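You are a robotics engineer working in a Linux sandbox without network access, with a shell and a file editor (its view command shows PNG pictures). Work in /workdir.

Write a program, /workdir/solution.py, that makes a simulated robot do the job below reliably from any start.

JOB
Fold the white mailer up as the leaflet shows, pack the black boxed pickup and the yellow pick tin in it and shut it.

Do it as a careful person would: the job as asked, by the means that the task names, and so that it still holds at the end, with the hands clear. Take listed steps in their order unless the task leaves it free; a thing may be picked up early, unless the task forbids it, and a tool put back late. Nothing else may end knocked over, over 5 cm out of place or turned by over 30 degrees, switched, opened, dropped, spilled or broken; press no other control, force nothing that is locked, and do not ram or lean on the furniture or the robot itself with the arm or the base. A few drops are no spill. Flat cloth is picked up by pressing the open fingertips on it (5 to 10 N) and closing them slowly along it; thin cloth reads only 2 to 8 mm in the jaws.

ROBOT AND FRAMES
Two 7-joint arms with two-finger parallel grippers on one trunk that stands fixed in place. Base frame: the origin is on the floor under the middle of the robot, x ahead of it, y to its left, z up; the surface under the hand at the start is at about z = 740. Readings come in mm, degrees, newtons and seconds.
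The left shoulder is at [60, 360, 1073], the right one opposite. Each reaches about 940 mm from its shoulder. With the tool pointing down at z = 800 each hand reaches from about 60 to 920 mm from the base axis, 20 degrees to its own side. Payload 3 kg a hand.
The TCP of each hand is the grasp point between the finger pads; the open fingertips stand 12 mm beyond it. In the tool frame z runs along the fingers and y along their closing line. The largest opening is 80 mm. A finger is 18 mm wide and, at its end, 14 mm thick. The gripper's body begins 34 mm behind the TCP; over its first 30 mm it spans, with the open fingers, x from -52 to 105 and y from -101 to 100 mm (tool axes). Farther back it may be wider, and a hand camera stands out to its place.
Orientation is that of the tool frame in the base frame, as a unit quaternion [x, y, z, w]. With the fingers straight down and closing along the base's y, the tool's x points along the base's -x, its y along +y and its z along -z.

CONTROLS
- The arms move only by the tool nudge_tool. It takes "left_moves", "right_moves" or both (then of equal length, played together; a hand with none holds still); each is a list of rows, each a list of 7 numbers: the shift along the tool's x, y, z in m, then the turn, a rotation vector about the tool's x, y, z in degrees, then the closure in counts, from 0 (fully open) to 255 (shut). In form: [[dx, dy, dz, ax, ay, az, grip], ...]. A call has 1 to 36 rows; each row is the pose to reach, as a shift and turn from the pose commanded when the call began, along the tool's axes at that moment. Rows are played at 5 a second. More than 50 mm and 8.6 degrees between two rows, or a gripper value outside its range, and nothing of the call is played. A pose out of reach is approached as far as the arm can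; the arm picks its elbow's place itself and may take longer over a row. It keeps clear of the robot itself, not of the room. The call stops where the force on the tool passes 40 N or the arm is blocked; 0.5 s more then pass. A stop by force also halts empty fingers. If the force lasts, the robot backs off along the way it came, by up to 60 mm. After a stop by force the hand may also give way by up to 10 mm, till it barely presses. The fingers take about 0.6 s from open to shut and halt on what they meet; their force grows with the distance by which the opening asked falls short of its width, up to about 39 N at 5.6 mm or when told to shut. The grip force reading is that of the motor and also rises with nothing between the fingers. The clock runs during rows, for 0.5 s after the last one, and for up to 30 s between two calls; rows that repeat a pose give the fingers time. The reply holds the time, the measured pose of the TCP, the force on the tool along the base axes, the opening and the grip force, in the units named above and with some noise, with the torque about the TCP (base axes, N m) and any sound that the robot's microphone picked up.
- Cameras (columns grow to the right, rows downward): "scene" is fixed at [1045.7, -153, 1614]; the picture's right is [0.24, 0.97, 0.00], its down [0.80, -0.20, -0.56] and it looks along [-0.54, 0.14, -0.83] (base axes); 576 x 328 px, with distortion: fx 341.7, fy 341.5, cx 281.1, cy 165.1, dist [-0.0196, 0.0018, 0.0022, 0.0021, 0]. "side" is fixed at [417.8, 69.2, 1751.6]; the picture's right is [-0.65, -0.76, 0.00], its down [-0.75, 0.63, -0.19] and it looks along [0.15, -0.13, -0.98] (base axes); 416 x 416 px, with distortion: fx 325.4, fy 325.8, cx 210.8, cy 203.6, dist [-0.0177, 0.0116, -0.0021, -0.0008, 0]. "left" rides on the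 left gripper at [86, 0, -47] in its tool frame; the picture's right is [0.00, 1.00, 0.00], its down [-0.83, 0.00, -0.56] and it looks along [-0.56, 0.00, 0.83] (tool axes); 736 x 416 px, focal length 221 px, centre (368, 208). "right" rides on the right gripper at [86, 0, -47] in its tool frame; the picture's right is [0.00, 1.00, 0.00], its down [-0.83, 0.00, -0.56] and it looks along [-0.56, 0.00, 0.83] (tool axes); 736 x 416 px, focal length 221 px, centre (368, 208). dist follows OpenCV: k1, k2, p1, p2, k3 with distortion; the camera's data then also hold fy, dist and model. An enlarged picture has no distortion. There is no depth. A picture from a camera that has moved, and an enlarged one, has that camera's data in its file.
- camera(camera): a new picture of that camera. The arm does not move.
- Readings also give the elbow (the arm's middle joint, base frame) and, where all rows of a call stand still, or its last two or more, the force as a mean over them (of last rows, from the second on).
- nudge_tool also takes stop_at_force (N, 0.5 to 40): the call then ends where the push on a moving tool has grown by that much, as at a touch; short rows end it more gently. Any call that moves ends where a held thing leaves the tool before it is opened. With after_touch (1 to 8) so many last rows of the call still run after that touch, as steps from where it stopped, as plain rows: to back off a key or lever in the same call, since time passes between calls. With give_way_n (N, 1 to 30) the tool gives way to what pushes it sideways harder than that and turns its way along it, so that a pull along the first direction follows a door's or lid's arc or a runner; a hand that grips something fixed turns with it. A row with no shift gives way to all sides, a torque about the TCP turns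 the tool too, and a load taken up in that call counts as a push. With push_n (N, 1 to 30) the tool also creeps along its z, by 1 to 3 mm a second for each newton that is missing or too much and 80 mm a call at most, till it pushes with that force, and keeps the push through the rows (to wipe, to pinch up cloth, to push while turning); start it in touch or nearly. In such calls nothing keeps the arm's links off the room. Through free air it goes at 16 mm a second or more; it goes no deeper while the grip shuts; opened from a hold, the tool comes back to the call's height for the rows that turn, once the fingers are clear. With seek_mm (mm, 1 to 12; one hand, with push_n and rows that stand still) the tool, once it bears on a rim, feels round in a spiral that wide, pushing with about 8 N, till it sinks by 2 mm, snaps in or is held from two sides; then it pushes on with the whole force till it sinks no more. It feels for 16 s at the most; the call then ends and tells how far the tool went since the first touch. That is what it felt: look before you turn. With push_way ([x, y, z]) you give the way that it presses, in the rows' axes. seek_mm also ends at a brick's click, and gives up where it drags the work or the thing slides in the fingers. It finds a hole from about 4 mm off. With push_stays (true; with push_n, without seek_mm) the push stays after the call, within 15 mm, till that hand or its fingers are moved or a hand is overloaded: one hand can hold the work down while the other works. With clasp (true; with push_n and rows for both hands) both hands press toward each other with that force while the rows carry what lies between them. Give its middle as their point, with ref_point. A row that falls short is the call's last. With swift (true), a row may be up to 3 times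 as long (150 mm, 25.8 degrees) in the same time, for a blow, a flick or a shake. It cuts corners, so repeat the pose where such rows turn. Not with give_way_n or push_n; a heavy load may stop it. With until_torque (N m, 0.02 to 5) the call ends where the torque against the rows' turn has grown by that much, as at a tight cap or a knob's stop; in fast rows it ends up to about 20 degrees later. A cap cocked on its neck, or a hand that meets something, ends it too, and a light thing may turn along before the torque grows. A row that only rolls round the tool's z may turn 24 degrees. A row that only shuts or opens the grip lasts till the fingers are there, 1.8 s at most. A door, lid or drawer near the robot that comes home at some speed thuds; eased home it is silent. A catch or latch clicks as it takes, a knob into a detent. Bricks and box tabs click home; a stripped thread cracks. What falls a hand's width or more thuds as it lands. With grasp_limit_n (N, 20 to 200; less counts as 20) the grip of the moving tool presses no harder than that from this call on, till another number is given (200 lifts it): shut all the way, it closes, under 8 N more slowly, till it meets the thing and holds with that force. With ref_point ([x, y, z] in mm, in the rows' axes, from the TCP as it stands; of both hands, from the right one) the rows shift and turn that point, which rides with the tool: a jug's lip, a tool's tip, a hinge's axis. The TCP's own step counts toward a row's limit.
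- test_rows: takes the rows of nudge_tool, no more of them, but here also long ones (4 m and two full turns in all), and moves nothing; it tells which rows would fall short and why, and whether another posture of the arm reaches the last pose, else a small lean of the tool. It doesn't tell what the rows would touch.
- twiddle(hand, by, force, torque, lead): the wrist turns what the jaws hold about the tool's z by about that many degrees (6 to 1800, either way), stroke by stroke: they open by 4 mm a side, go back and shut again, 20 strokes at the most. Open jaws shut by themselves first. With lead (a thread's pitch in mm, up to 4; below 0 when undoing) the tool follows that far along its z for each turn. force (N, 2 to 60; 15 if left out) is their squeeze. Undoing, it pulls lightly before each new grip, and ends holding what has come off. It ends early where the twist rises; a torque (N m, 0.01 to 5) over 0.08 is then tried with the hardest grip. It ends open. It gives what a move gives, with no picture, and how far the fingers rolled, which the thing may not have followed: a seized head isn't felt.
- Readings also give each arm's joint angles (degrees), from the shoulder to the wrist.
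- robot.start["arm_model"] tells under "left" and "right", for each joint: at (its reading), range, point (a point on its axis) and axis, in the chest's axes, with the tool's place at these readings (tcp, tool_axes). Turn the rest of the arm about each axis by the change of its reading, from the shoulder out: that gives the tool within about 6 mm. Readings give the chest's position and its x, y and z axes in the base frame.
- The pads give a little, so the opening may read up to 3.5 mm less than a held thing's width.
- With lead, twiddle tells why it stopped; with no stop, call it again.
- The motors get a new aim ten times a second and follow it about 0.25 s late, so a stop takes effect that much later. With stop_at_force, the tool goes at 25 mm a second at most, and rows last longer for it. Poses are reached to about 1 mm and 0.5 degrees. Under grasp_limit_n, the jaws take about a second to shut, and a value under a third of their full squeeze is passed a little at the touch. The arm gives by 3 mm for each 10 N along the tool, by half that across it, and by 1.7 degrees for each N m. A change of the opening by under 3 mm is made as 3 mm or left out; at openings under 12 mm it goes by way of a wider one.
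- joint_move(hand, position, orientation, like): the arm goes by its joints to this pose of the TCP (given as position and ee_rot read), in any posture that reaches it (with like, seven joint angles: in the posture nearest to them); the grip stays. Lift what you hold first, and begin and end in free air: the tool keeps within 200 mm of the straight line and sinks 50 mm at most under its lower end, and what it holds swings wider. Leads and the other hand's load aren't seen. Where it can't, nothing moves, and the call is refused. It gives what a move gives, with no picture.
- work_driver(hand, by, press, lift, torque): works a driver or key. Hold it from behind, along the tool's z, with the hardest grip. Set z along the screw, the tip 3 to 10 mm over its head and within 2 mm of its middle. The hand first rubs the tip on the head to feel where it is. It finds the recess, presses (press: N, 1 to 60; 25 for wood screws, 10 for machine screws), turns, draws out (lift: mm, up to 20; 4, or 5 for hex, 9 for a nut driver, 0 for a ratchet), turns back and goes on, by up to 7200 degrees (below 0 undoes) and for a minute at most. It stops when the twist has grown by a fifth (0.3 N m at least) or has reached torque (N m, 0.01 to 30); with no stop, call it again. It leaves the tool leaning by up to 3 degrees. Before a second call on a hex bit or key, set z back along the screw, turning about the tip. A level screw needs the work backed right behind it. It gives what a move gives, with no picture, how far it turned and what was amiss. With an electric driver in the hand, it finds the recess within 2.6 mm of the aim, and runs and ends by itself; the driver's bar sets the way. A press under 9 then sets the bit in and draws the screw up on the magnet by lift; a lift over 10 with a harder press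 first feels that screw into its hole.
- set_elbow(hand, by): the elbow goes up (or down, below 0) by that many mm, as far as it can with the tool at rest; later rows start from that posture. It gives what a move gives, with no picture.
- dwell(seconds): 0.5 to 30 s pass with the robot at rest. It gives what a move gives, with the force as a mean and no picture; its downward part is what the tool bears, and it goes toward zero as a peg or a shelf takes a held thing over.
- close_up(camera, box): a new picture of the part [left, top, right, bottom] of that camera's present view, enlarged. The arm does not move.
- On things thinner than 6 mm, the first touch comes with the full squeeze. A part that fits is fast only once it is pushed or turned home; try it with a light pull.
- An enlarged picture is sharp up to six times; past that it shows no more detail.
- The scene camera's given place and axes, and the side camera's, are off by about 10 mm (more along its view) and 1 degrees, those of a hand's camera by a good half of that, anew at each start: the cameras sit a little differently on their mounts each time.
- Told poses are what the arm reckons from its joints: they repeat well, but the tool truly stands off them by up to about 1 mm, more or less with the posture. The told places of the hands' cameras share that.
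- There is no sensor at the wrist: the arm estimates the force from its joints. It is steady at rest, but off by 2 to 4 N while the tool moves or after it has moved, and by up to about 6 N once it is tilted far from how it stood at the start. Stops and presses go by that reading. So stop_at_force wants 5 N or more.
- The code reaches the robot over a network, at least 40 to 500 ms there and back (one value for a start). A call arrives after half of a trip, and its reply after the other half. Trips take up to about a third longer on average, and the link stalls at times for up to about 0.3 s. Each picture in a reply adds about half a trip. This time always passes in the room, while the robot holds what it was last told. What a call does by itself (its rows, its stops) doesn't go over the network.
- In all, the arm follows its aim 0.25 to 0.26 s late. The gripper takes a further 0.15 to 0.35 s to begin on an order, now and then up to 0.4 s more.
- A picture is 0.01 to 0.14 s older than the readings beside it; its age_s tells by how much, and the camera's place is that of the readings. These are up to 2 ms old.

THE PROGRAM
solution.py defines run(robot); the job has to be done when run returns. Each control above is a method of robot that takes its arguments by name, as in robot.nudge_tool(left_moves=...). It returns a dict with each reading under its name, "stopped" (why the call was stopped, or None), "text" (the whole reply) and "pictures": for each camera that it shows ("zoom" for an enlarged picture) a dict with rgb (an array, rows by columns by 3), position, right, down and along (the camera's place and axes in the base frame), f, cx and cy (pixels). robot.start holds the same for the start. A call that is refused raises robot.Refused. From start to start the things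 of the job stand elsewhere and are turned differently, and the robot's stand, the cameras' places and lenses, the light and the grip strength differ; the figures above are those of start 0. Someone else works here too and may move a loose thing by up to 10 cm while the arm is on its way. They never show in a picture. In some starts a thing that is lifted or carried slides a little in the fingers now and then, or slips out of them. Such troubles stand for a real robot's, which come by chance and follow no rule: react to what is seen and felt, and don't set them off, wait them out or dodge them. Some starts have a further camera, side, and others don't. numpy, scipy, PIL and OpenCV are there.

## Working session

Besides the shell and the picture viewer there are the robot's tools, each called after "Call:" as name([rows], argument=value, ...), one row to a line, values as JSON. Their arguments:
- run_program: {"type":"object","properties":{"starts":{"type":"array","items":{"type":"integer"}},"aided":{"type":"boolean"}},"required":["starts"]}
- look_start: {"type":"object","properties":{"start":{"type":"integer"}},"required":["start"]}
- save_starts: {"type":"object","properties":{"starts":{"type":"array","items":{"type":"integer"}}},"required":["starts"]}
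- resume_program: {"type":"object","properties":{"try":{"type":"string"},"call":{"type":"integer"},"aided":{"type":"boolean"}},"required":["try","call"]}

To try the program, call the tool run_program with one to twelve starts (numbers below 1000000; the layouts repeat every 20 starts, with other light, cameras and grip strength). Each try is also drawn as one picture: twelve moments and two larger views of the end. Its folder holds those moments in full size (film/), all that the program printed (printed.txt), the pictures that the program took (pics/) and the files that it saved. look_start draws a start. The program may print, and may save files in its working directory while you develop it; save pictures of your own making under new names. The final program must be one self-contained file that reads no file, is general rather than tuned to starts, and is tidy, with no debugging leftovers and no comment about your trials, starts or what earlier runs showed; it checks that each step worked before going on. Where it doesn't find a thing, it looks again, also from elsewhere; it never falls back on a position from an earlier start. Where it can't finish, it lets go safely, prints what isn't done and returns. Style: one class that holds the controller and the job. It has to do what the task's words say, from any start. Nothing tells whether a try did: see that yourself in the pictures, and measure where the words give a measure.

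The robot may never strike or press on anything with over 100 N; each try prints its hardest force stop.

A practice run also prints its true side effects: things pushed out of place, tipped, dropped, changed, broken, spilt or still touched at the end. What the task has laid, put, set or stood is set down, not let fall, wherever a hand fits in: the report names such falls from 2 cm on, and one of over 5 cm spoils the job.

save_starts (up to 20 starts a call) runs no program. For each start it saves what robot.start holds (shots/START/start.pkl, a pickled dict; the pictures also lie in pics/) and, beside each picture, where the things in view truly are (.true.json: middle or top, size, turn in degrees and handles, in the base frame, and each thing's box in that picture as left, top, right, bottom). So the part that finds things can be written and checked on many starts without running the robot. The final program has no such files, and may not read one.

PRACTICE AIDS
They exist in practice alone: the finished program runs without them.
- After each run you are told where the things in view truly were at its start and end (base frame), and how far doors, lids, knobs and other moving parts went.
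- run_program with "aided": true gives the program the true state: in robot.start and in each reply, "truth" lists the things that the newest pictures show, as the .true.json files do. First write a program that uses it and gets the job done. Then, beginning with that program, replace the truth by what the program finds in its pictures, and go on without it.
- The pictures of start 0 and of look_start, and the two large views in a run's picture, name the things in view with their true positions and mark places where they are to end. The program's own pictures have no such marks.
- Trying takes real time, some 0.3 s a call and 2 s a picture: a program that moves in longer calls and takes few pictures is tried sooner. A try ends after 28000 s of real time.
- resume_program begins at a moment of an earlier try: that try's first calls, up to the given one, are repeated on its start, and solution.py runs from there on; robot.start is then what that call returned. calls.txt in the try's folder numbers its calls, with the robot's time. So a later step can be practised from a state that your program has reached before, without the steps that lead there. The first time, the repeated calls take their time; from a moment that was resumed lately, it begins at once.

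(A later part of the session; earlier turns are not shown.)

View /tmp/a.png

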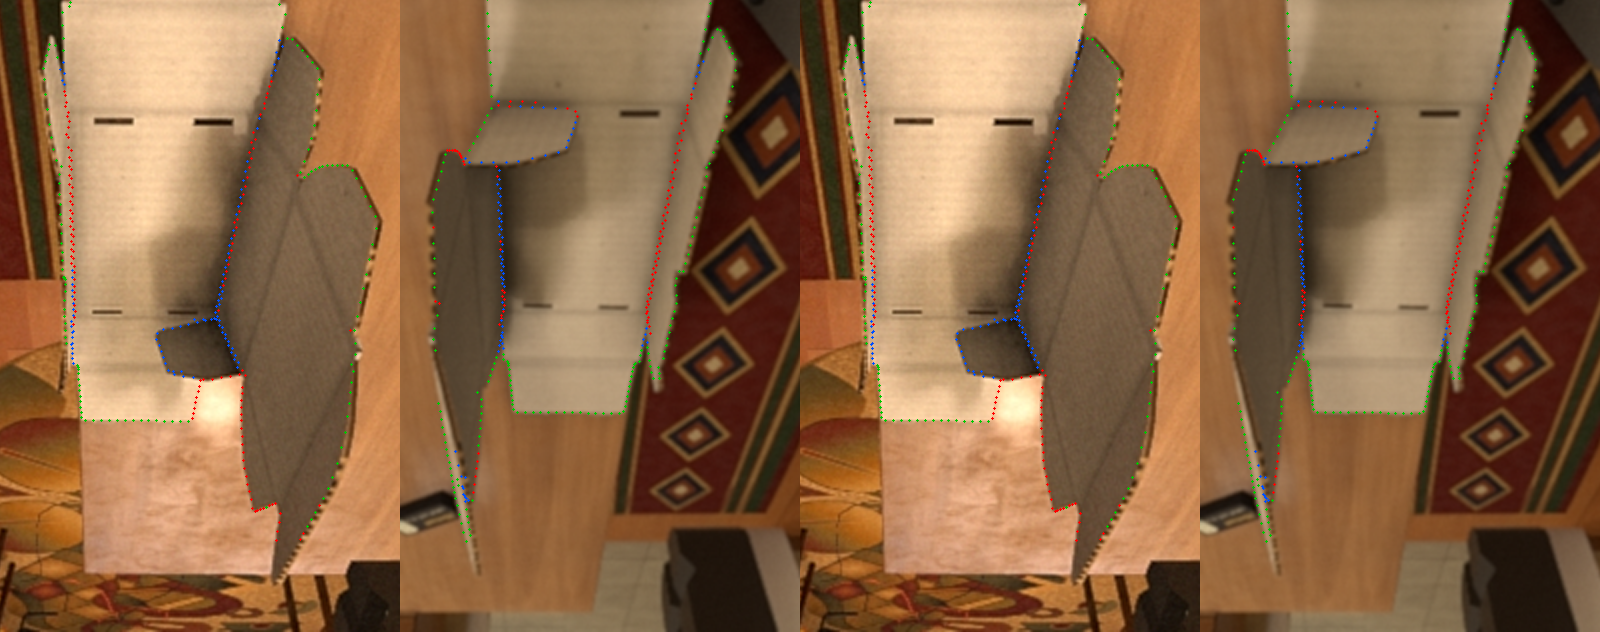

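```bash
cd /workdir && ls && wc -l src/*.py solution.py
```

```text
__pycache__
dev
pics
runs
shots
solution.py
src
start0
summ.py
   373 src/a_geometry.py
   224 src/b_vision.py
   304 src/c_control.py
   149 src/d_look.py
   566 src/e_job.py
  1726 solution.py
  3342 total
```

```bash
cd /workdir && cat src/e_job.py
```

```text
    # ------------------------------------------------------------ holding and sliding the card

    def hold_flat(self, hand, point, x_axis, opening, force, partner):
        """Pin flat card to the table with both fingertips."""
        pose = partial(self.at, rotation=downward(x_axis), opening=opening)
        self.enter([(hand, [pose(point + (CARD + 10) * UP)])], partner=partner)
        self.touch(hand, pose(point + (CARD - 3) * UP), 6)
        self.bear_down(hand, force)

    def hold_flap(self, hand, partner):
        """Pin the flat side flap on the hand's own side."""
        self.hold_flat(hand, vec(188 * SIDE[hand], 0), vec(SIDE[hand], 0), 68, 14.5, [partner])

    def hold_front_wall(self, hand, offset, partner):
        """Pinch the standing front wall upright, `offset` from its middle, and press the box down."""
        side, lean_out = SIDE[hand], -54 - 40 * cos(self.angles["front wall"])

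        def pose(v, w, opening):
            return self.at(vec(offset * side, v, w), downward(vec(side, 0)), opening)

        self.enter([(hand, [pose(lean_out, 75, 36), pose(lean_out, 36, 36)])], partner=[partner])
        self.pinching.add(hand)
        self.go(hand, [pose(lean_out, 36, 36)] + [pose(-55, 36, 36)] * 2, step=10)
        self.go(hand, [pose(-55, 36, 0)] * 6)
        if self.reading[hand + "_width"] > 6:
            raise RuntimeError("the fingers caught more than the front wall")
        self.bear_down(hand, 10)
        self.angles["front wall"] = 89

    def slide_way(self, goal, bend=1):
        """(origin, axes) of the blank on its way to lie square at goal, short of the leaflet."""
        card, way = card_points(self.angles, np.zeros(3), np.eye(3)), []
        for share in np.linspace(0, 1, 7):
            axes = turn(UP, self.yaw + (-90 - self.yaw) * share)
            origin = self.origin + (goal - self.origin) * [share, share ** bend, 0]
            if share:
                origin[0] = min(origin[0], self.far - 6 - (card @ axes[0]).max())
            way.append((origin, axes))
        return way

    def plan_slide(self, x):
        """The goal at this x, and the bend of the way there, that keep clearest of the items."""
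        rim, items = card_points(self.angles, np.zeros(3), np.eye(3))[:len(RIM):2, :2], self.item_points()

        def merit(plan):
            goal, bend = plan
            gaps = [np.linalg.norm(((items - origin) @ axes)[:, None, :2] - rim, axis=2).min(initial=99)
                    for origin, axes in self.slide_way(goal, bend)[1:]]
            return (min(min(gaps) + 30, gaps[-1], 60) - abs(bend - 1)
                    - 0.1 * abs(goal[1] - interp(x, [465, 510], [-20, -90])) - 0.02 * abs(goal[1] - self.origin[1]))

        return max(((vec(x, y, TABLE), bend) for y in range(-200, 121, 10) for bend in (1, 0.5, 2)), key=merit)

    def slide(self, goal, bend):
        """Slide the blank with a hand on each side flap."""
        way, paths = self.slide_way(goal, bend), {}
        spots = min((np.outer(pair, vec(1, 0)) + vec(0, -8, CARD) + TIP for pair in SLIDE_SPOTS),
                    key=lambda pair: max(15, *(cramp(hand, origin + axes @ spot)
                                               for hand, spot in zip(HANDS, pair) for origin, axes in way)))
        for (hand, side), spot in zip(SIDE.items(), spots):
            x_axes = [vec(0, -1), vec(side, 0), vec(0, 1)] if self.angles["back wall"] < 20 else [vec(0, -1)]
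            ways = [(hand, [(origin + axes @ spot + 8 * UP * (i == 0), axes @ downward(x_axis), 0)
                            for i, (origin, axes) in enumerate(way)]) for x_axis in x_axes]
            path = ways[self.enter(ways)][1]
            self.touch(hand, (path[0][0] - 11 * UP, *path[0][1:]), 6)
            error = (self.pose(hand)[0][2] - path[1][0][2]) * UP
            paths[hand] = [(position + error, rotation, 0) for position, rotation, _ in path[1:] + path[-1:]]
        self.move(paths, step=2.8, turn_step=3, push_n=8)
        self.origin, self.yaw = way[-1][0], -90
        self.move({hand: [(p + 14 * UP, r, 0)] * 3 for hand, (p, r, _) in self.sent.items()}, step=5)

    def bring_to(self, x, tolerance):
        goal, bend = self.plan_slide(x)
        self.achieve("the blank is not in a place to work on it", partial(self.slide, goal, bend), self.look,
                     lambda slack: (abs(self.origin[0] - x) < tolerance * (1 + 2 * slack)
                                    and abs(self.origin[1] - goal[1]) < 12 + 15 * slack
                                    and abs(self.yaw + 90) < 4 + 4 * slack), tries=8)

    # ------------------------------------------------------------ folding

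    def curl(self, name, behind, angle, press):
        """Raise the edge of a flat end flap, so that a finger can get behind it later.

        One finger presses just behind the crease, the other closes on the flap's
        edge, and the hand tips over by `angle`.
        """
        _, crease, out, outline = PANELS[name]
        length = (np.array(outline) @ out[:2]).max() - crease
        snug = length * cos(self.angles[name]) + behind - 13
        wide, tight = snug + 10, snug - 3.8
        dip = -np.degrees(2.3 / snug)
        level = dip + 1.7 * press * snug / 2000

        def tipped(way, point, tip, width, opening=None):
            return self.at(point + FINGER * sin(max(0, -tip)) * UP,
                           lean(-out, tip) @ downward(way * cross(UP, out)), opening or width,
                           TIP - vec(0, way * (width / 2 + FINGER)))

        heel = (crease - behind - 5.5) * out + vec(0, -5 * abs(out[0]), CARD)
        options = [(hand, way) for way in (1, -1) for hand in HANDS if way != out[0]]
        hand, way = options[self.enter([(h, [tipped(w, heel + 8 * UP, 0, wide), tipped(w, heel, angle, wide)])
                                        for h, w in options])]
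        pose, go = partial(tipped, way), partial(self.go, hand)
        go([pose(heel + 8 * UP, 0, wide)] * 2)
        unloaded = self.lift_force(hand)
        self.touch(hand, pose(heel - 2 * UP, 0, wide), 5)
        heel[2] = self.where(hand, TIP - vec(0, way * (wide / 2 + FINGER)))[2]
        go([pose(heel - UP, 0.8 * dip, wide)] * 2 + [pose(heel - UP, 0.8 * dip, wide, snug)] * 5, step=2)
        heel += 5 * out
        go([pose(heel - 5 * UP, level, snug)] * 3, step=1.5)
        depth = 5 * np.clip(press / max(self.lift_force(hand) - unloaded, 1), 0.8, 2.2) * UP
        go([pose(heel - depth, level, snug)] * 2 + [pose(heel - depth, level, snug, tight)] * 5, step=1.5)
        heel += 1.9 * out
        ease = 4
        if self.reading[hand + "_grip_force"] >= 7:
            go([pose(heel - depth, 2, tight)], turn_step=1.3)
            go([pose(heel - depth, angle, tight)] * 2, turn_step=2.5)
            self.wait(5)
            ease = 0.45 * angle
            self.angles[name] = 14 + 0.4 * self.angles[name]
        go([pose(heel - 3 * UP, ease, tight)], step=2.5, turn_step=3)
        go([pose(heel + 3 * UP, ease, tight)] + [pose(heel + 3 * UP, ease, tight, tight + 10)] * 4
           + [pose(heel + 22 * UP, ease, tight, tight + 10)], step=4, turn_step=3)
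        self.park(hand)

    def curl_end(self, name, behind, first, again):
        """Curl a flap until it stays up; first and again are (angle, press) for flat and for bent card."""
        self.achieve(f"the {name} does not rise from the table",
                     lambda: self.curl(name, behind, *(first if self.angles[name] < 8 else again)),
                     partial(self.look, name), lambda slack: self.angles[name] > 16.5 - 4.5 * slack, tries=9)

    def tuck_edge(self, hinge, angle, load):
        """The tuck flap's edge and slope when a push on that edge has swung a hinge to this angle.

        The creases in between give as springs under the push and under the card's weight.
        """
        chain = ["front wall", "back wall", "lid", "tuck flap"]
        stiffness, lengths = np.array([11.8, 11.8, 10.8, 10]), np.array([108, 59, 104, 53])
        weights, yields_at = np.array([0.2, 0.066, 0.1, 0.032]), 14.4
        rest, k = np.array([0] + [self.angles[name] for name in chain[1:]], float), chain.index(hinge)
        bends, strain = rest.copy(), angle - rest[k]
        bends[k] = angle
        for _ in range(12):
            slopes = np.cumsum(bends)
            joints = np.r_[0, np.cumsum(lengths * np.exp(1j * np.radians(slopes)))]
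            middles = (joints[1:] + joints[:-1]).real / 2
            sag = np.array([weights[i:] @ (middles[i:] - joints[i].real) for i in range(4)]) * np.clip(strain, 0, 1)
            levers = (np.conj(joints[-1] - joints[:-1]) * np.exp(1j * np.radians(max(165, slopes[-1] + 75)))).imag
            moments = levers / levers[k] * (stiffness[k] * min(strain, yields_at) * load + sag[k]) - sag
            bends[k + 1:] = (bends + rest + np.clip(moments / stiffness, -9, 14))[k + 1:] / 2
        return vec(0, joints[-1].real - 54, joints[-1].imag + CARD / 2), slopes[-1]

    def swing_pose(self, hinge, u, angle, load=1, out=0):
        """Shut fingers behind the tuck flap's edge, which swings the blank about the front or back crease."""
        back = hinge == "back wall"
        rotation = downward(vec(0, -1))
        overlap = self.tuck_edge(hinge, self.angles[hinge] * back, 1)[0][2] - 1.8
        edge, slope = self.tuck_edge(hinge, angle, load)
        overlap = interp(slope, [70, 100], [min(overlap, 25), 22])
        push = interp(edge[2], [25, 80, 130], [2.5, 0.5, -0.5] if back else [2.5, 2, 2])
        point = edge + vec(u, out - push) - overlap * (UP if slope < 90 else vec(0, cos(slope), sin(slope)))
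        return self.at(point, rotation, 0, leading_corner(rotation, vec(0, -1)))

    def swing(self, hand, pose, start, end, **options):
        """Follow a swing, slowly while the card leaves the table."""
        angles = [start]
        while angles[-1] != end:
            step = interp(angles[-1], [0, 15, 25], [0.35, 0.8, 2.5])
            angles.append(np.clip(end, angles[-1] - step, angles[-1] + step))
        self.go(hand, [pose(angle, **options) for angle in angles[1:] + [end] * 2])

    def crease_front_wall(self):
        """Start the front wall's fold: pin the wall and swing the rest of the blank up."""
        pose = partial(self.swing_pose, "front wall", 20)
        way = [pose(0, out=8)] + [pose(angle) for angle in (15, 30, 45)]
        self.hold_flat("left", vec(-22, -72), vec(0, -1), 78, 13, [way])
        self.enter([("right", way)])
        self.go("right", [pose(0)] * 3, step=2)
        self.swing("right", pose, 0, 48)
        self.wait(6)
        self.swing("right", pose, 48, 16, load=0, out=4)
        self.go("right", [pose(14, load=0, out=20)], step=8)
        self.angles["front wall"] = 20
        self.park("right")

    def fold_back_wall(self):
        """Swing the back wall over by the tuck flap, then press it far past upright by the lid's root."""
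        pose, start = partial(self.swing_pose, "back wall", -30), self.angles["back wall"]
        rotation, set_in = downward(vec(0, -1)), self.angles["lid"]

        def on_lid(wall, distance, lid):
            frame, shift = panel_frames({"back wall": wall, "lid": lid + set_in})["lid"]
            return self.at(frame @ vec(-30, 113 + distance) + shift, rotation, 0, leading_corner(rotation, vec(0, -1)))

        way = [pose(start, out=8)] + [pose(angle) for angle in np.linspace(start, 140, 5)[1:]]
        self.hold_flap("left", way)
        self.enter([("right", way)])
        self.go("right", [pose(start)] * 3, step=2)
        self.swing("right", pose, start, 138)
        self.go("right", [on_lid(135, 104, 13), on_lid(133, 70, 11), on_lid(135, 13, 5)], step=8)
        self.go("right", [on_lid(142, 13, 6.8)] * 2 + [on_lid(146.5, 13, 7.9)] * 2, step=2)
        self.wait(12)
        self.go("right", [on_lid(135, 13, 5), on_lid(133, 70, 11), on_lid(130, 104, 13)], step=8)
        self.swing("right", pose, 130, 75, load=0, out=3)
        self.angles.update({"back wall": 86, "lid": max(set_in, 4)})
        self.park("right", vec(0, 10, 30))

    def front_wall_pose(self, angle, out=0):
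        """Shut fingers against the outside of the front wall."""
        overlap = interp(angle, [12, 30, 70, 110, 165], [11, 12, 9, 11, 12])
        tilt = interp(angle, [12, 25, 45, 90, 130], [0, 12, 15, 5, 18])
        frame, shift = panel_frames({"front wall": angle})["front wall"]
        along, rotation = -frame[:, 1], lean(vec(0, -1), tilt) @ downward(vec(1, 0))
        rise, share = -rotation[:, 2], interp(angle, [15, 60], [0, 1])
        point = frame @ vec(-62, -112.5) + shift - overlap * (rise if angle < 90 - tilt else along)
        point += (out - 2) * unit((1 - share) * along - share * frame[:, 2])
        point += rise * max(0, 2.2 + 2 * FINGER * sin(tilt) - point[2])
        return self.at(point, rotation, 0, leading_corner(downward(vec(1, 0)), vec(0, 1)))

    def fold_front_wall(self):
        pose, start = self.front_wall_pose, self.angles["front wall"]
        way = [pose(start, 7), pose(max(start, 90)), pose(140)]
        self.hold_flap("left", way)
        self.enter([("right", way)])
        self.go("right", [pose(start)] * 2, step=2)
        angles = np.r_[span(start, max(start, 48), 4)[1:], span(max(start, 48), 152, 8), 152, 152]
        self.go("right", [pose(angle) for angle in angles])
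        self.wait(12)
        self.go("right", [pose(angle) for angle in span(152, 72, 8)])
        self.angles["front wall"] = 87
        self.park("right", vec(0, -10))

    def ear_pose(self, hand, wall, angle, out=0):
        """The inner of the open fingers against the outside of an ear."""
        side, name, stands = SIDE[hand], f"{hand} {wall} ear", self.angles[f"{wall} wall"]
        if wall == "back":
            frame, shift = panel_frames({"back wall": interp(angle, [0, 30], [stands, 85]), name: angle})[name]
            opening, heading = interp(angle, [0, 40], [80, 50]), interp(angle, [5, 85], [0, 90])
            x_axis = vec(side * cos(heading), -sin(heading))
            rotation = lean(x_axis, interp(angle, [0, 25, 70, 130], [25, 22, 15, 22])) @ downward(x_axis)
            contact = vec(0, np.sign(rotation[:, 1] @ vec(side, 1)) * (opening + FINGER) / 2)
            out += np.abs(frame[:, 2] @ rotation) @ vec(HALF_FINGER, FINGER / 2)
            spot = vec(interp(angle, [0, 10, 85, 145], [128, 128, 119, 123]), interp(angle, [0, 25], [82, 85]))
        else:
            frame, shift = panel_frames({"front wall": stands, name: angle})[name]
            opening, rotation = interp(angle, [40, 120], [20, 44]), downward(vec(0, -1))
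            contact = vec(HALF_FINGER * (1 if angle > 90 else -1), -side * rotation[0, 1] * (opening / 2 + FINGER))
            out -= FINGER * sin(min(angle, 0))
            spot = vec(interp(angle, [10, 80, 90, 145], [125, 127, 129, 135]) - 2 * HALF_FINGER * (angle > 90), -82)
        return self.at(frame @ (spot * [side, 1, 0]) + shift - out * frame[:, 2], rotation, opening, TIP + contact)
< truncated lines 251-289 >
    def over_wall(self, hand, u, w, opening, v=-3):
        return self.at(vec(u * SIDE[hand], v, w), downward(vec(0, -1)), opening)

    def roll_wall(self, hand):
        """Roll a side flap up over the ears and down inside, and latch its tabs."""
        first, *rest = [self.angles[name] for name in side_wall(hand)]
        if first > 80:
            way = [self.over_wall(hand, 84, w, 30) for w in (75, 23)]
            self.hold_front_wall(OTHER[hand], 68, way)
            self.enter([(hand, way)], vec(60 * SIDE[hand], 0))
            self.go(hand, way[1:], step=8, stop_at_force=15)
        else:
            self.tabs[hand] = 0
            (self.gather_flap if sum(rest) > 95 else self.roll_flap)(hand)
        self.latch_wall(hand)
        self.angles.update({**dict.fromkeys(side_wall(hand), 90), "back wall": 87})
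        self.park(hand)

    def roll_flap(self, hand):
        """Roll a side flap by its end, until the jaws are astride the wall."""
        first, over = self.angles[f"{hand} outer wall"], partial(self.over_wall, hand)
        angles = np.r_[span(first, first + 14, 1)[1:], span(first + 14, 255, 3)[1:]]
        stroke = [pose for pose, slope in (self.roll_pose(hand, angle) for angle in angles) if slope < 229]
        start, slope = self.roll_pose(hand, first)
        way = [self.roll_pose(hand, first, 8 if slope < 90 else 14)[0], *stroke[25::20], over(85, 23, 20)]
        self.hold_front_wall(OTHER[hand], 68, way)
        if slope < 60:
            # On its way the hand's body presses the lid forward, which stands the back wall upright.
            self.enter([(hand, [over(178, 75, 12, 125)] + way)], vec(60 * SIDE[hand], 0))
            self.go(hand, [over(178, 75, 12, v) for v in (72, 72, 95)], step=6)
            self.go(hand, [over(245, 75, 12, 95), over(245, 75, 12), way[0]])
        else:
            self.enter([(hand, way)], vec(0, 0, 25))
        self.go(hand, [start] * 3, step=2)
        self.go(hand, stroke + stroke[-1:])
        middle = abs(self.where(hand)[0])
        self.go(hand, [over(interp(opening, [40, 80], [85, middle]), w, opening)
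                       for opening, w in [(70, 32), (56, 27), (44, 24), (32, 23)]])

    def gather_flap(self, hand):
        """Stand a side flap that has sprung back up with the outer finger, and fold it in with the inner one."""
        def pose(outer, w, opening):
            return self.over_wall(hand, outer - opening / 2, w, opening)

        first = self.angles[f"{hand} outer wall"]
        outer, low = 100 + 60 * cos(first), max(60 * sin(first) - 8, 20)
        way = [pose(outer, low + 50, 80), pose(outer, low, 80), pose(90, 46, 80), pose(90, 55, 80)]
        self.hold_front_wall(OTHER[hand], 68, way)
        self.enter([(hand, way)], vec(0, 0, 25))
        self.go(hand, way[1:] + [pose(90, 55, opening) for opening in range(76, 42, -4)], step=4)
        self.go(hand, [pose(90, 55 - 32 * share, 44 - 12 * share) for share in span(0, 1, 0.1)], stop_at_force=15)

    def latch_wall(self, hand):
        """With the jaws astride the wall, hold its inner side against the ears and press the tabs home with the palm."""
        def press(u, opening, force, count):
            top = self.where(hand)[2]
            if top < 11:
                raise RuntimeError("the side wall is not under the hand")
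            self.go(hand, [self.over_wall(hand, u, top - force / 2.5, opening)] * count, step=1.5, tolerant=True)
            self.tabs[hand] = self.clicks

        self.clicks, middle = self.tabs[hand], 85
        for shift in (9, 12, 7):
            self.go(hand, [self.over_wall(hand, middle, 23, 20)] * 3, step=3, tolerant=True)
            press(middle, 6, 4, 6)
            middle = np.clip(abs(self.where(hand)[0]), 81, 89)
            press(middle, 16, 0, 4)
            press(middle + shift, 16, 0, 2)
            for force in (12, 17, 21, 25, 29):
                if self.clicks < 2:
                    press(middle + shift, 16, force, 3)
            press(middle + shift, 16, 0, 2)
            if self.clicks >= 2:
                break
        press(middle, 22, 0, 4)
        press(middle, 22, 24, 3)
        self.go(hand, [self.over_wall(hand, middle, w, 22) for w in (20, 80)], step=10)

    def check_wall(self, hand):
        """Look at a side wall.  It stays upright only with its inner side, which is hard to see, down in the box."""
        self.look(*side_wall(hand)[:1 if self.tabs[hand] >= 2 else 3])
        if self.angles[f"{hand} outer wall"] > 80:
            self.angles.update(dict.fromkeys(side_wall(hand), 90))

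    def wing_pose(self, hand, angle, out=0):
        """Shut fingers, reaching in from the side, against the outside of a lid wing."""
        side, name = SIDE[hand], f"{hand} lid wing"
        rotation = lean(vec(side, 0), 70) @ downward(vec(side, 0))
        lid = self.angles["lid"] + interp(angle, [0, 15, 60, 120], [0, 7, 4, -5])
        frame, shift = panel_frames({"back wall": 89, "lid": lid, name: angle})[name]
        out += np.abs(frame[:, 2] @ rotation) @ vec(HALF_FINGER, FINGER)
        spot = vec(side * interp(angle, [60, 140], [115.4, 121.4]), 168)
        return self.at(frame @ spot + shift - out * frame[:, 2], rotation, 0)

    def fold_wing(self, hand):
        name, pose, away = f"{hand} lid wing", partial(self.wing_pose, hand), vec(40 * SIDE[hand], 0)
        start = self.angles[name] if self.angles[name] > 15 else 0
        way = [pose(start, 10)] + [pose(angle) for angle in np.linspace(start, 142, 4)[1:]]
        self.hold_front_wall(OTHER[hand], 30, way)
        self.enter([(hand, way)], away)
        self.go(hand, [pose(angle) for angle in [*span(start, 142, 5), 142]], step=5)
        self.wait(8)
        self.go(hand, [pose(angle, 2) for angle in span(142, 70, 11)])
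        self.angles[name] = 85
        self.park(hand, away)

    # ------------------------------------------------------------ packing and shutting

    def grasp_ways(self, hand, name, place):
        """For each way to grip an item: poses over it, on it, lifted, on the way to the box, over and at its place."""
        (position, yaw), (_, width, height) = self.items[name], ITEM_SIZE[name]
        rotation, shift = lean(vec(0, -1), 8) @ downward(vec(0, -1)), vec(0, -8 * (name == PICKUP))
        carry = [self.at(point + shift, rotation, 0) for point in (
            vec(240 * SIDE[hand], -55, 90), place + vec(0, -55, 90), place + 85 * UP, place + 21.5 * UP)]
        ways = []
        for heading in ([yaw - 90, yaw + 90] if name == PICKUP else [-90, -135, -45, -180, 0]):
            axes = turn(UP, heading)
            ways.append([(position + axes @ (shift + w * UP - rotation @ TIP), axes @ rotation, opening)
                         for w, opening in ((70, width + 26), (height - 9, width + 26), (90, 0))] + carry)
        return ways

    def pack(self, name, place):
        """Take an item by its upper half and lower it into the box as far as the hand fits."""
        if name not in self.items:
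            raise RuntimeError(f"the {name} is not to be seen")
        hand = "left" if self.items[name][0][1] > self.origin[1] else "right"
        ways = self.grasp_ways(hand, name, place)
        hover = ways[self.enter([(hand, way) for way in ways])][0]
        self.locate_items([self.view(hand)], [name])
        ways = [way for way in self.grasp_ways(hand, name, place) if len(fractions(hover, way[0], 25, 20)) == 1]
        if not ways:
            raise RuntimeError(f"the {name} has moved")
        hover, grasp, lifted, beside, front, above, inside = ways[0]
        self.go(hand, [hover, grasp, grasp], step=10)
        self.go(hand, [(*grasp[:2], 0)] * 8, grasp_limit_n=20)
        self.items.pop(name)
        self.carrying.add(hand)
        for poses in ([self.sent[hand]], [lifted], [beside], [front, above]):
            self.go(hand, poses, step=25)
            if not -5 < self.reading[hand + "_width"] - ITEM_SIZE[name][1] < 4:
                raise RuntimeError(f"the {name} is not held well")
        self.go(hand, [inside], step=4, stop_at_force=9)
        self.release(hand)
        self.go(hand, [(*pose[:2], self.sent[hand][2]) for pose in (above, front)], step=15)
        self.park(hand)

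    def check_packing(self):
        self.look()
        self.look_inside()
        if len(self.packed) < len(ITEM_SIZE):
            self.find_items()

    def shut_pose(self, way, point, tilt, opening, finger):
        """The front (finger 1) or the rear (-1) fingertip on a point, with the hand leaning toward the robot."""
        rotation = downward(vec(way, 0))
        contact = TIP + vec(0, -finger * rotation[1, 1] * opening / 2)
        return self.at(point, lean(vec(0, -1), tilt) @ rotation, opening, contact)

    def lid_spots(self, lid, tuck, distance):
        """The points on the outside of the lid and of the tuck flap at a distance from their crease."""
        frames = panel_frames({"back wall": 90, "lid": lid, "tuck flap": tuck})
        return [frames[name][0] @ vec(0, v) + frames[name][1]
                for name, v in (("lid", 217 - distance), ("tuck flap", 217 + distance))]

    def shut(self):
        """Fold the tuck flap, hold it to the lid in a wedge, and swing the wedge in behind the front wall."""
        lid, tuck = self.angles["lid"] + self.angles["back wall"] - 90, self.angles["tuck flap"]
        pinched = min(lid + 16, 56)

        def fold(way, stage, up=0):
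            edge = self.lid_spots(lid + interp(stage, [0, 0.25], [0, 6]), tuck + stage * (104 - lid - tuck), 53)[1]
            return self.shut_pose(way, edge + vec(0, 7, up - interp(stage, [0.8, 1], [0, 2.5])), 0, 70, 1)

        def wedge(lid_angle, tuck_angle):
            rear, front = self.lid_spots(lid_angle, tuck_angle, 30)
            _, dv, dw = rear - front
            return rear, front, np.degrees(np.arctan2(dw, dv)), np.hypot(dv, dw)

        def close(way, stage, up=0):
            lid_angle = interp(stage, [0, 1, 2, 3, 4, 5, 6], [lid, pinched - 10, pinched - 6, pinched, 66, 69, 90])
            tuck_angle = interp(stage, [0, 1, 2, 3], [max(tuck, 55), 90, 110, 134])
            rear, front, tilt, opening = wedge(lid_angle, tuck_angle)
            if stage < 3:
                _, _, tilt, opening = wedge(pinched, 134)
                return self.shut_pose(way, front + (up + 14 * max(0, cos(lid_angle + tuck_angle - 12))) * UP,
                                      interp(stage, [0, 3], [-12, tilt]),
                                      interp(stage, [0, 1, 2, 3], [60, 52, 37, opening]), 1)
            stages = [4, 4.5, 5, 6]
            return self.shut_pose(way, rear + up * UP, interp(stage, stages, [tilt, 24, 12, 4]),
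                                  interp(stage, stages, [opening, 36, 52, 58]), -1)

        unfolded, options = tuck < 50, [(hand, way) for way in (1, -1) for hand in HANDS]
        ways = [(h, ([fold(w, 0, 8), fold(w, 1)] if unfolded else [close(w, 0, 15)]) + [close(w, s) for s in (3, 4, 6)])
                for h, w in options]
        hand, way = options[self.enter(ways, vec(0, 0, 10))]
        if unfolded:
            self.go(hand, [fold(way, stage) for stage in [*span(0, 1, 0.043), 1, 1]], step=4)
            self.wait(5)
            self.go(hand, [fold(way, stage, 5) for stage in span(1, 0.3, 0.08)] + [close(way, 0, 15)])
        for start, end, step in ((0, 3, 0.085), (3, 3.8, 0.043), (3.8, 4, 0.043), (4, 5, 0.085), (5, 6, 0.085)):
            self.go(hand, [close(way, stage) for stage in [*span(start, end, step), end]], step=4)
            if end < 6 and self.lift_force(hand) > 18:
                self.go(hand, [close(way, stage) for stage in span(end, 3, 0.07)] + [close(way, 0, 30)], step=4)
                raise RuntimeError("the lid met something")
        self.go(hand, [close(way, 6, -3)] * 2, step=1.5)
        self.wait(8)
        self.go(hand, [close(way, 6, 10), close(way, 6, 70)], step=4)
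        self.angles.update({"lid": 90, "tuck flap": 90})
        self.park(hand, vec(0, 0, 30))

    # ------------------------------------------------------------ the job

    def achieve(self, failure, work, check, done, tries=4):
        """Repeat a piece of work until the pictures show its result.

        done(slack) judges the result; slack grows from 0 to 1 as the tries run out.
        """
        for attempt in range(tries):
            if done(max(0, attempt - 1) / (tries - 1)):
                return
            try:
                work()
            except RuntimeError as error:
                print(f"Interrupted: {error}")
            self.free_hands()
            check()
        if not done(1):
            raise RuntimeError(failure)

    def fold(self, name, work, least, *hinges):
        self.achieve(f"the {name} is not folded", work, partial(self.look, name, *hinges),
                     lambda slack: self.angles[name] > least * (1 - 0.1 * slack))

    def fold_and_pack(self):
        self.survey()
        self.bring_to(max(min(self.far - 323, 465), self.near + 72), 5)
        self.curl_end("tuck flap", 12, (26, 21), (28, 17))
        if self.origin[0] < self.near + 80:
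            self.bring_to(self.near + 87, 4)
        self.fold("front wall", self.crease_front_wall, 13)
        self.fold("back wall", self.fold_back_wall, 78, "lid", "tuck flap")
        self.find_items()
        self.bring_to(min(max(465, self.near + 60), self.far - 175), 12)
        self.fold("front wall", self.fold_front_wall, 80)
        self.find_items()
        for hand in HANDS:
            self.curl_end(f"{hand} inner wall", 4.5, (31, 19), (28, 17))
        for hand in ("right", "left"):
            for wall in ("back", "front"):
                self.fold(f"{hand} {wall} ear", partial(self.fold_ear, hand, wall), 75)
        self.find_items()
        for hand in HANDS:
            self.achieve(f"the {hand} side wall is not latched", partial(self.roll_wall, hand),
                         partial(self.check_wall, hand),
                         lambda slack: self.angles[f"{hand} outer wall"] > 80 and (self.tabs[hand] >= 2 or slack == 1))
        self.find_items()
        for name, place in ((TIN, vec(24, -3)), (PICKUP, vec(-28, 3))):
            self.achieve(f"the {name} is not in the box", partial(self.pack, name, place), self.check_packing,
                         lambda slack: name in self.packed, tries=6)
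        for hand in HANDS:
            self.fold(f"{hand} lid wing", partial(self.fold_wing, hand), 78)
        self.achieve("the lid is not shut", self.shut, partial(self.look, "lid", "tuck flap"),
                     lambda slack: self.angles["lid"] > 84)

    def run(self):
        try:
            self.fold_and_pack()
        except Exception as error:
            print(f"Not done: {error}; the mailer is not packed and shut.")
            try:
                self.free_hands()
            except RuntimeError as further:
                print(f"The hands are not clear: {further}.")


def run(robot):
    MailerPacker(robot).run()
```

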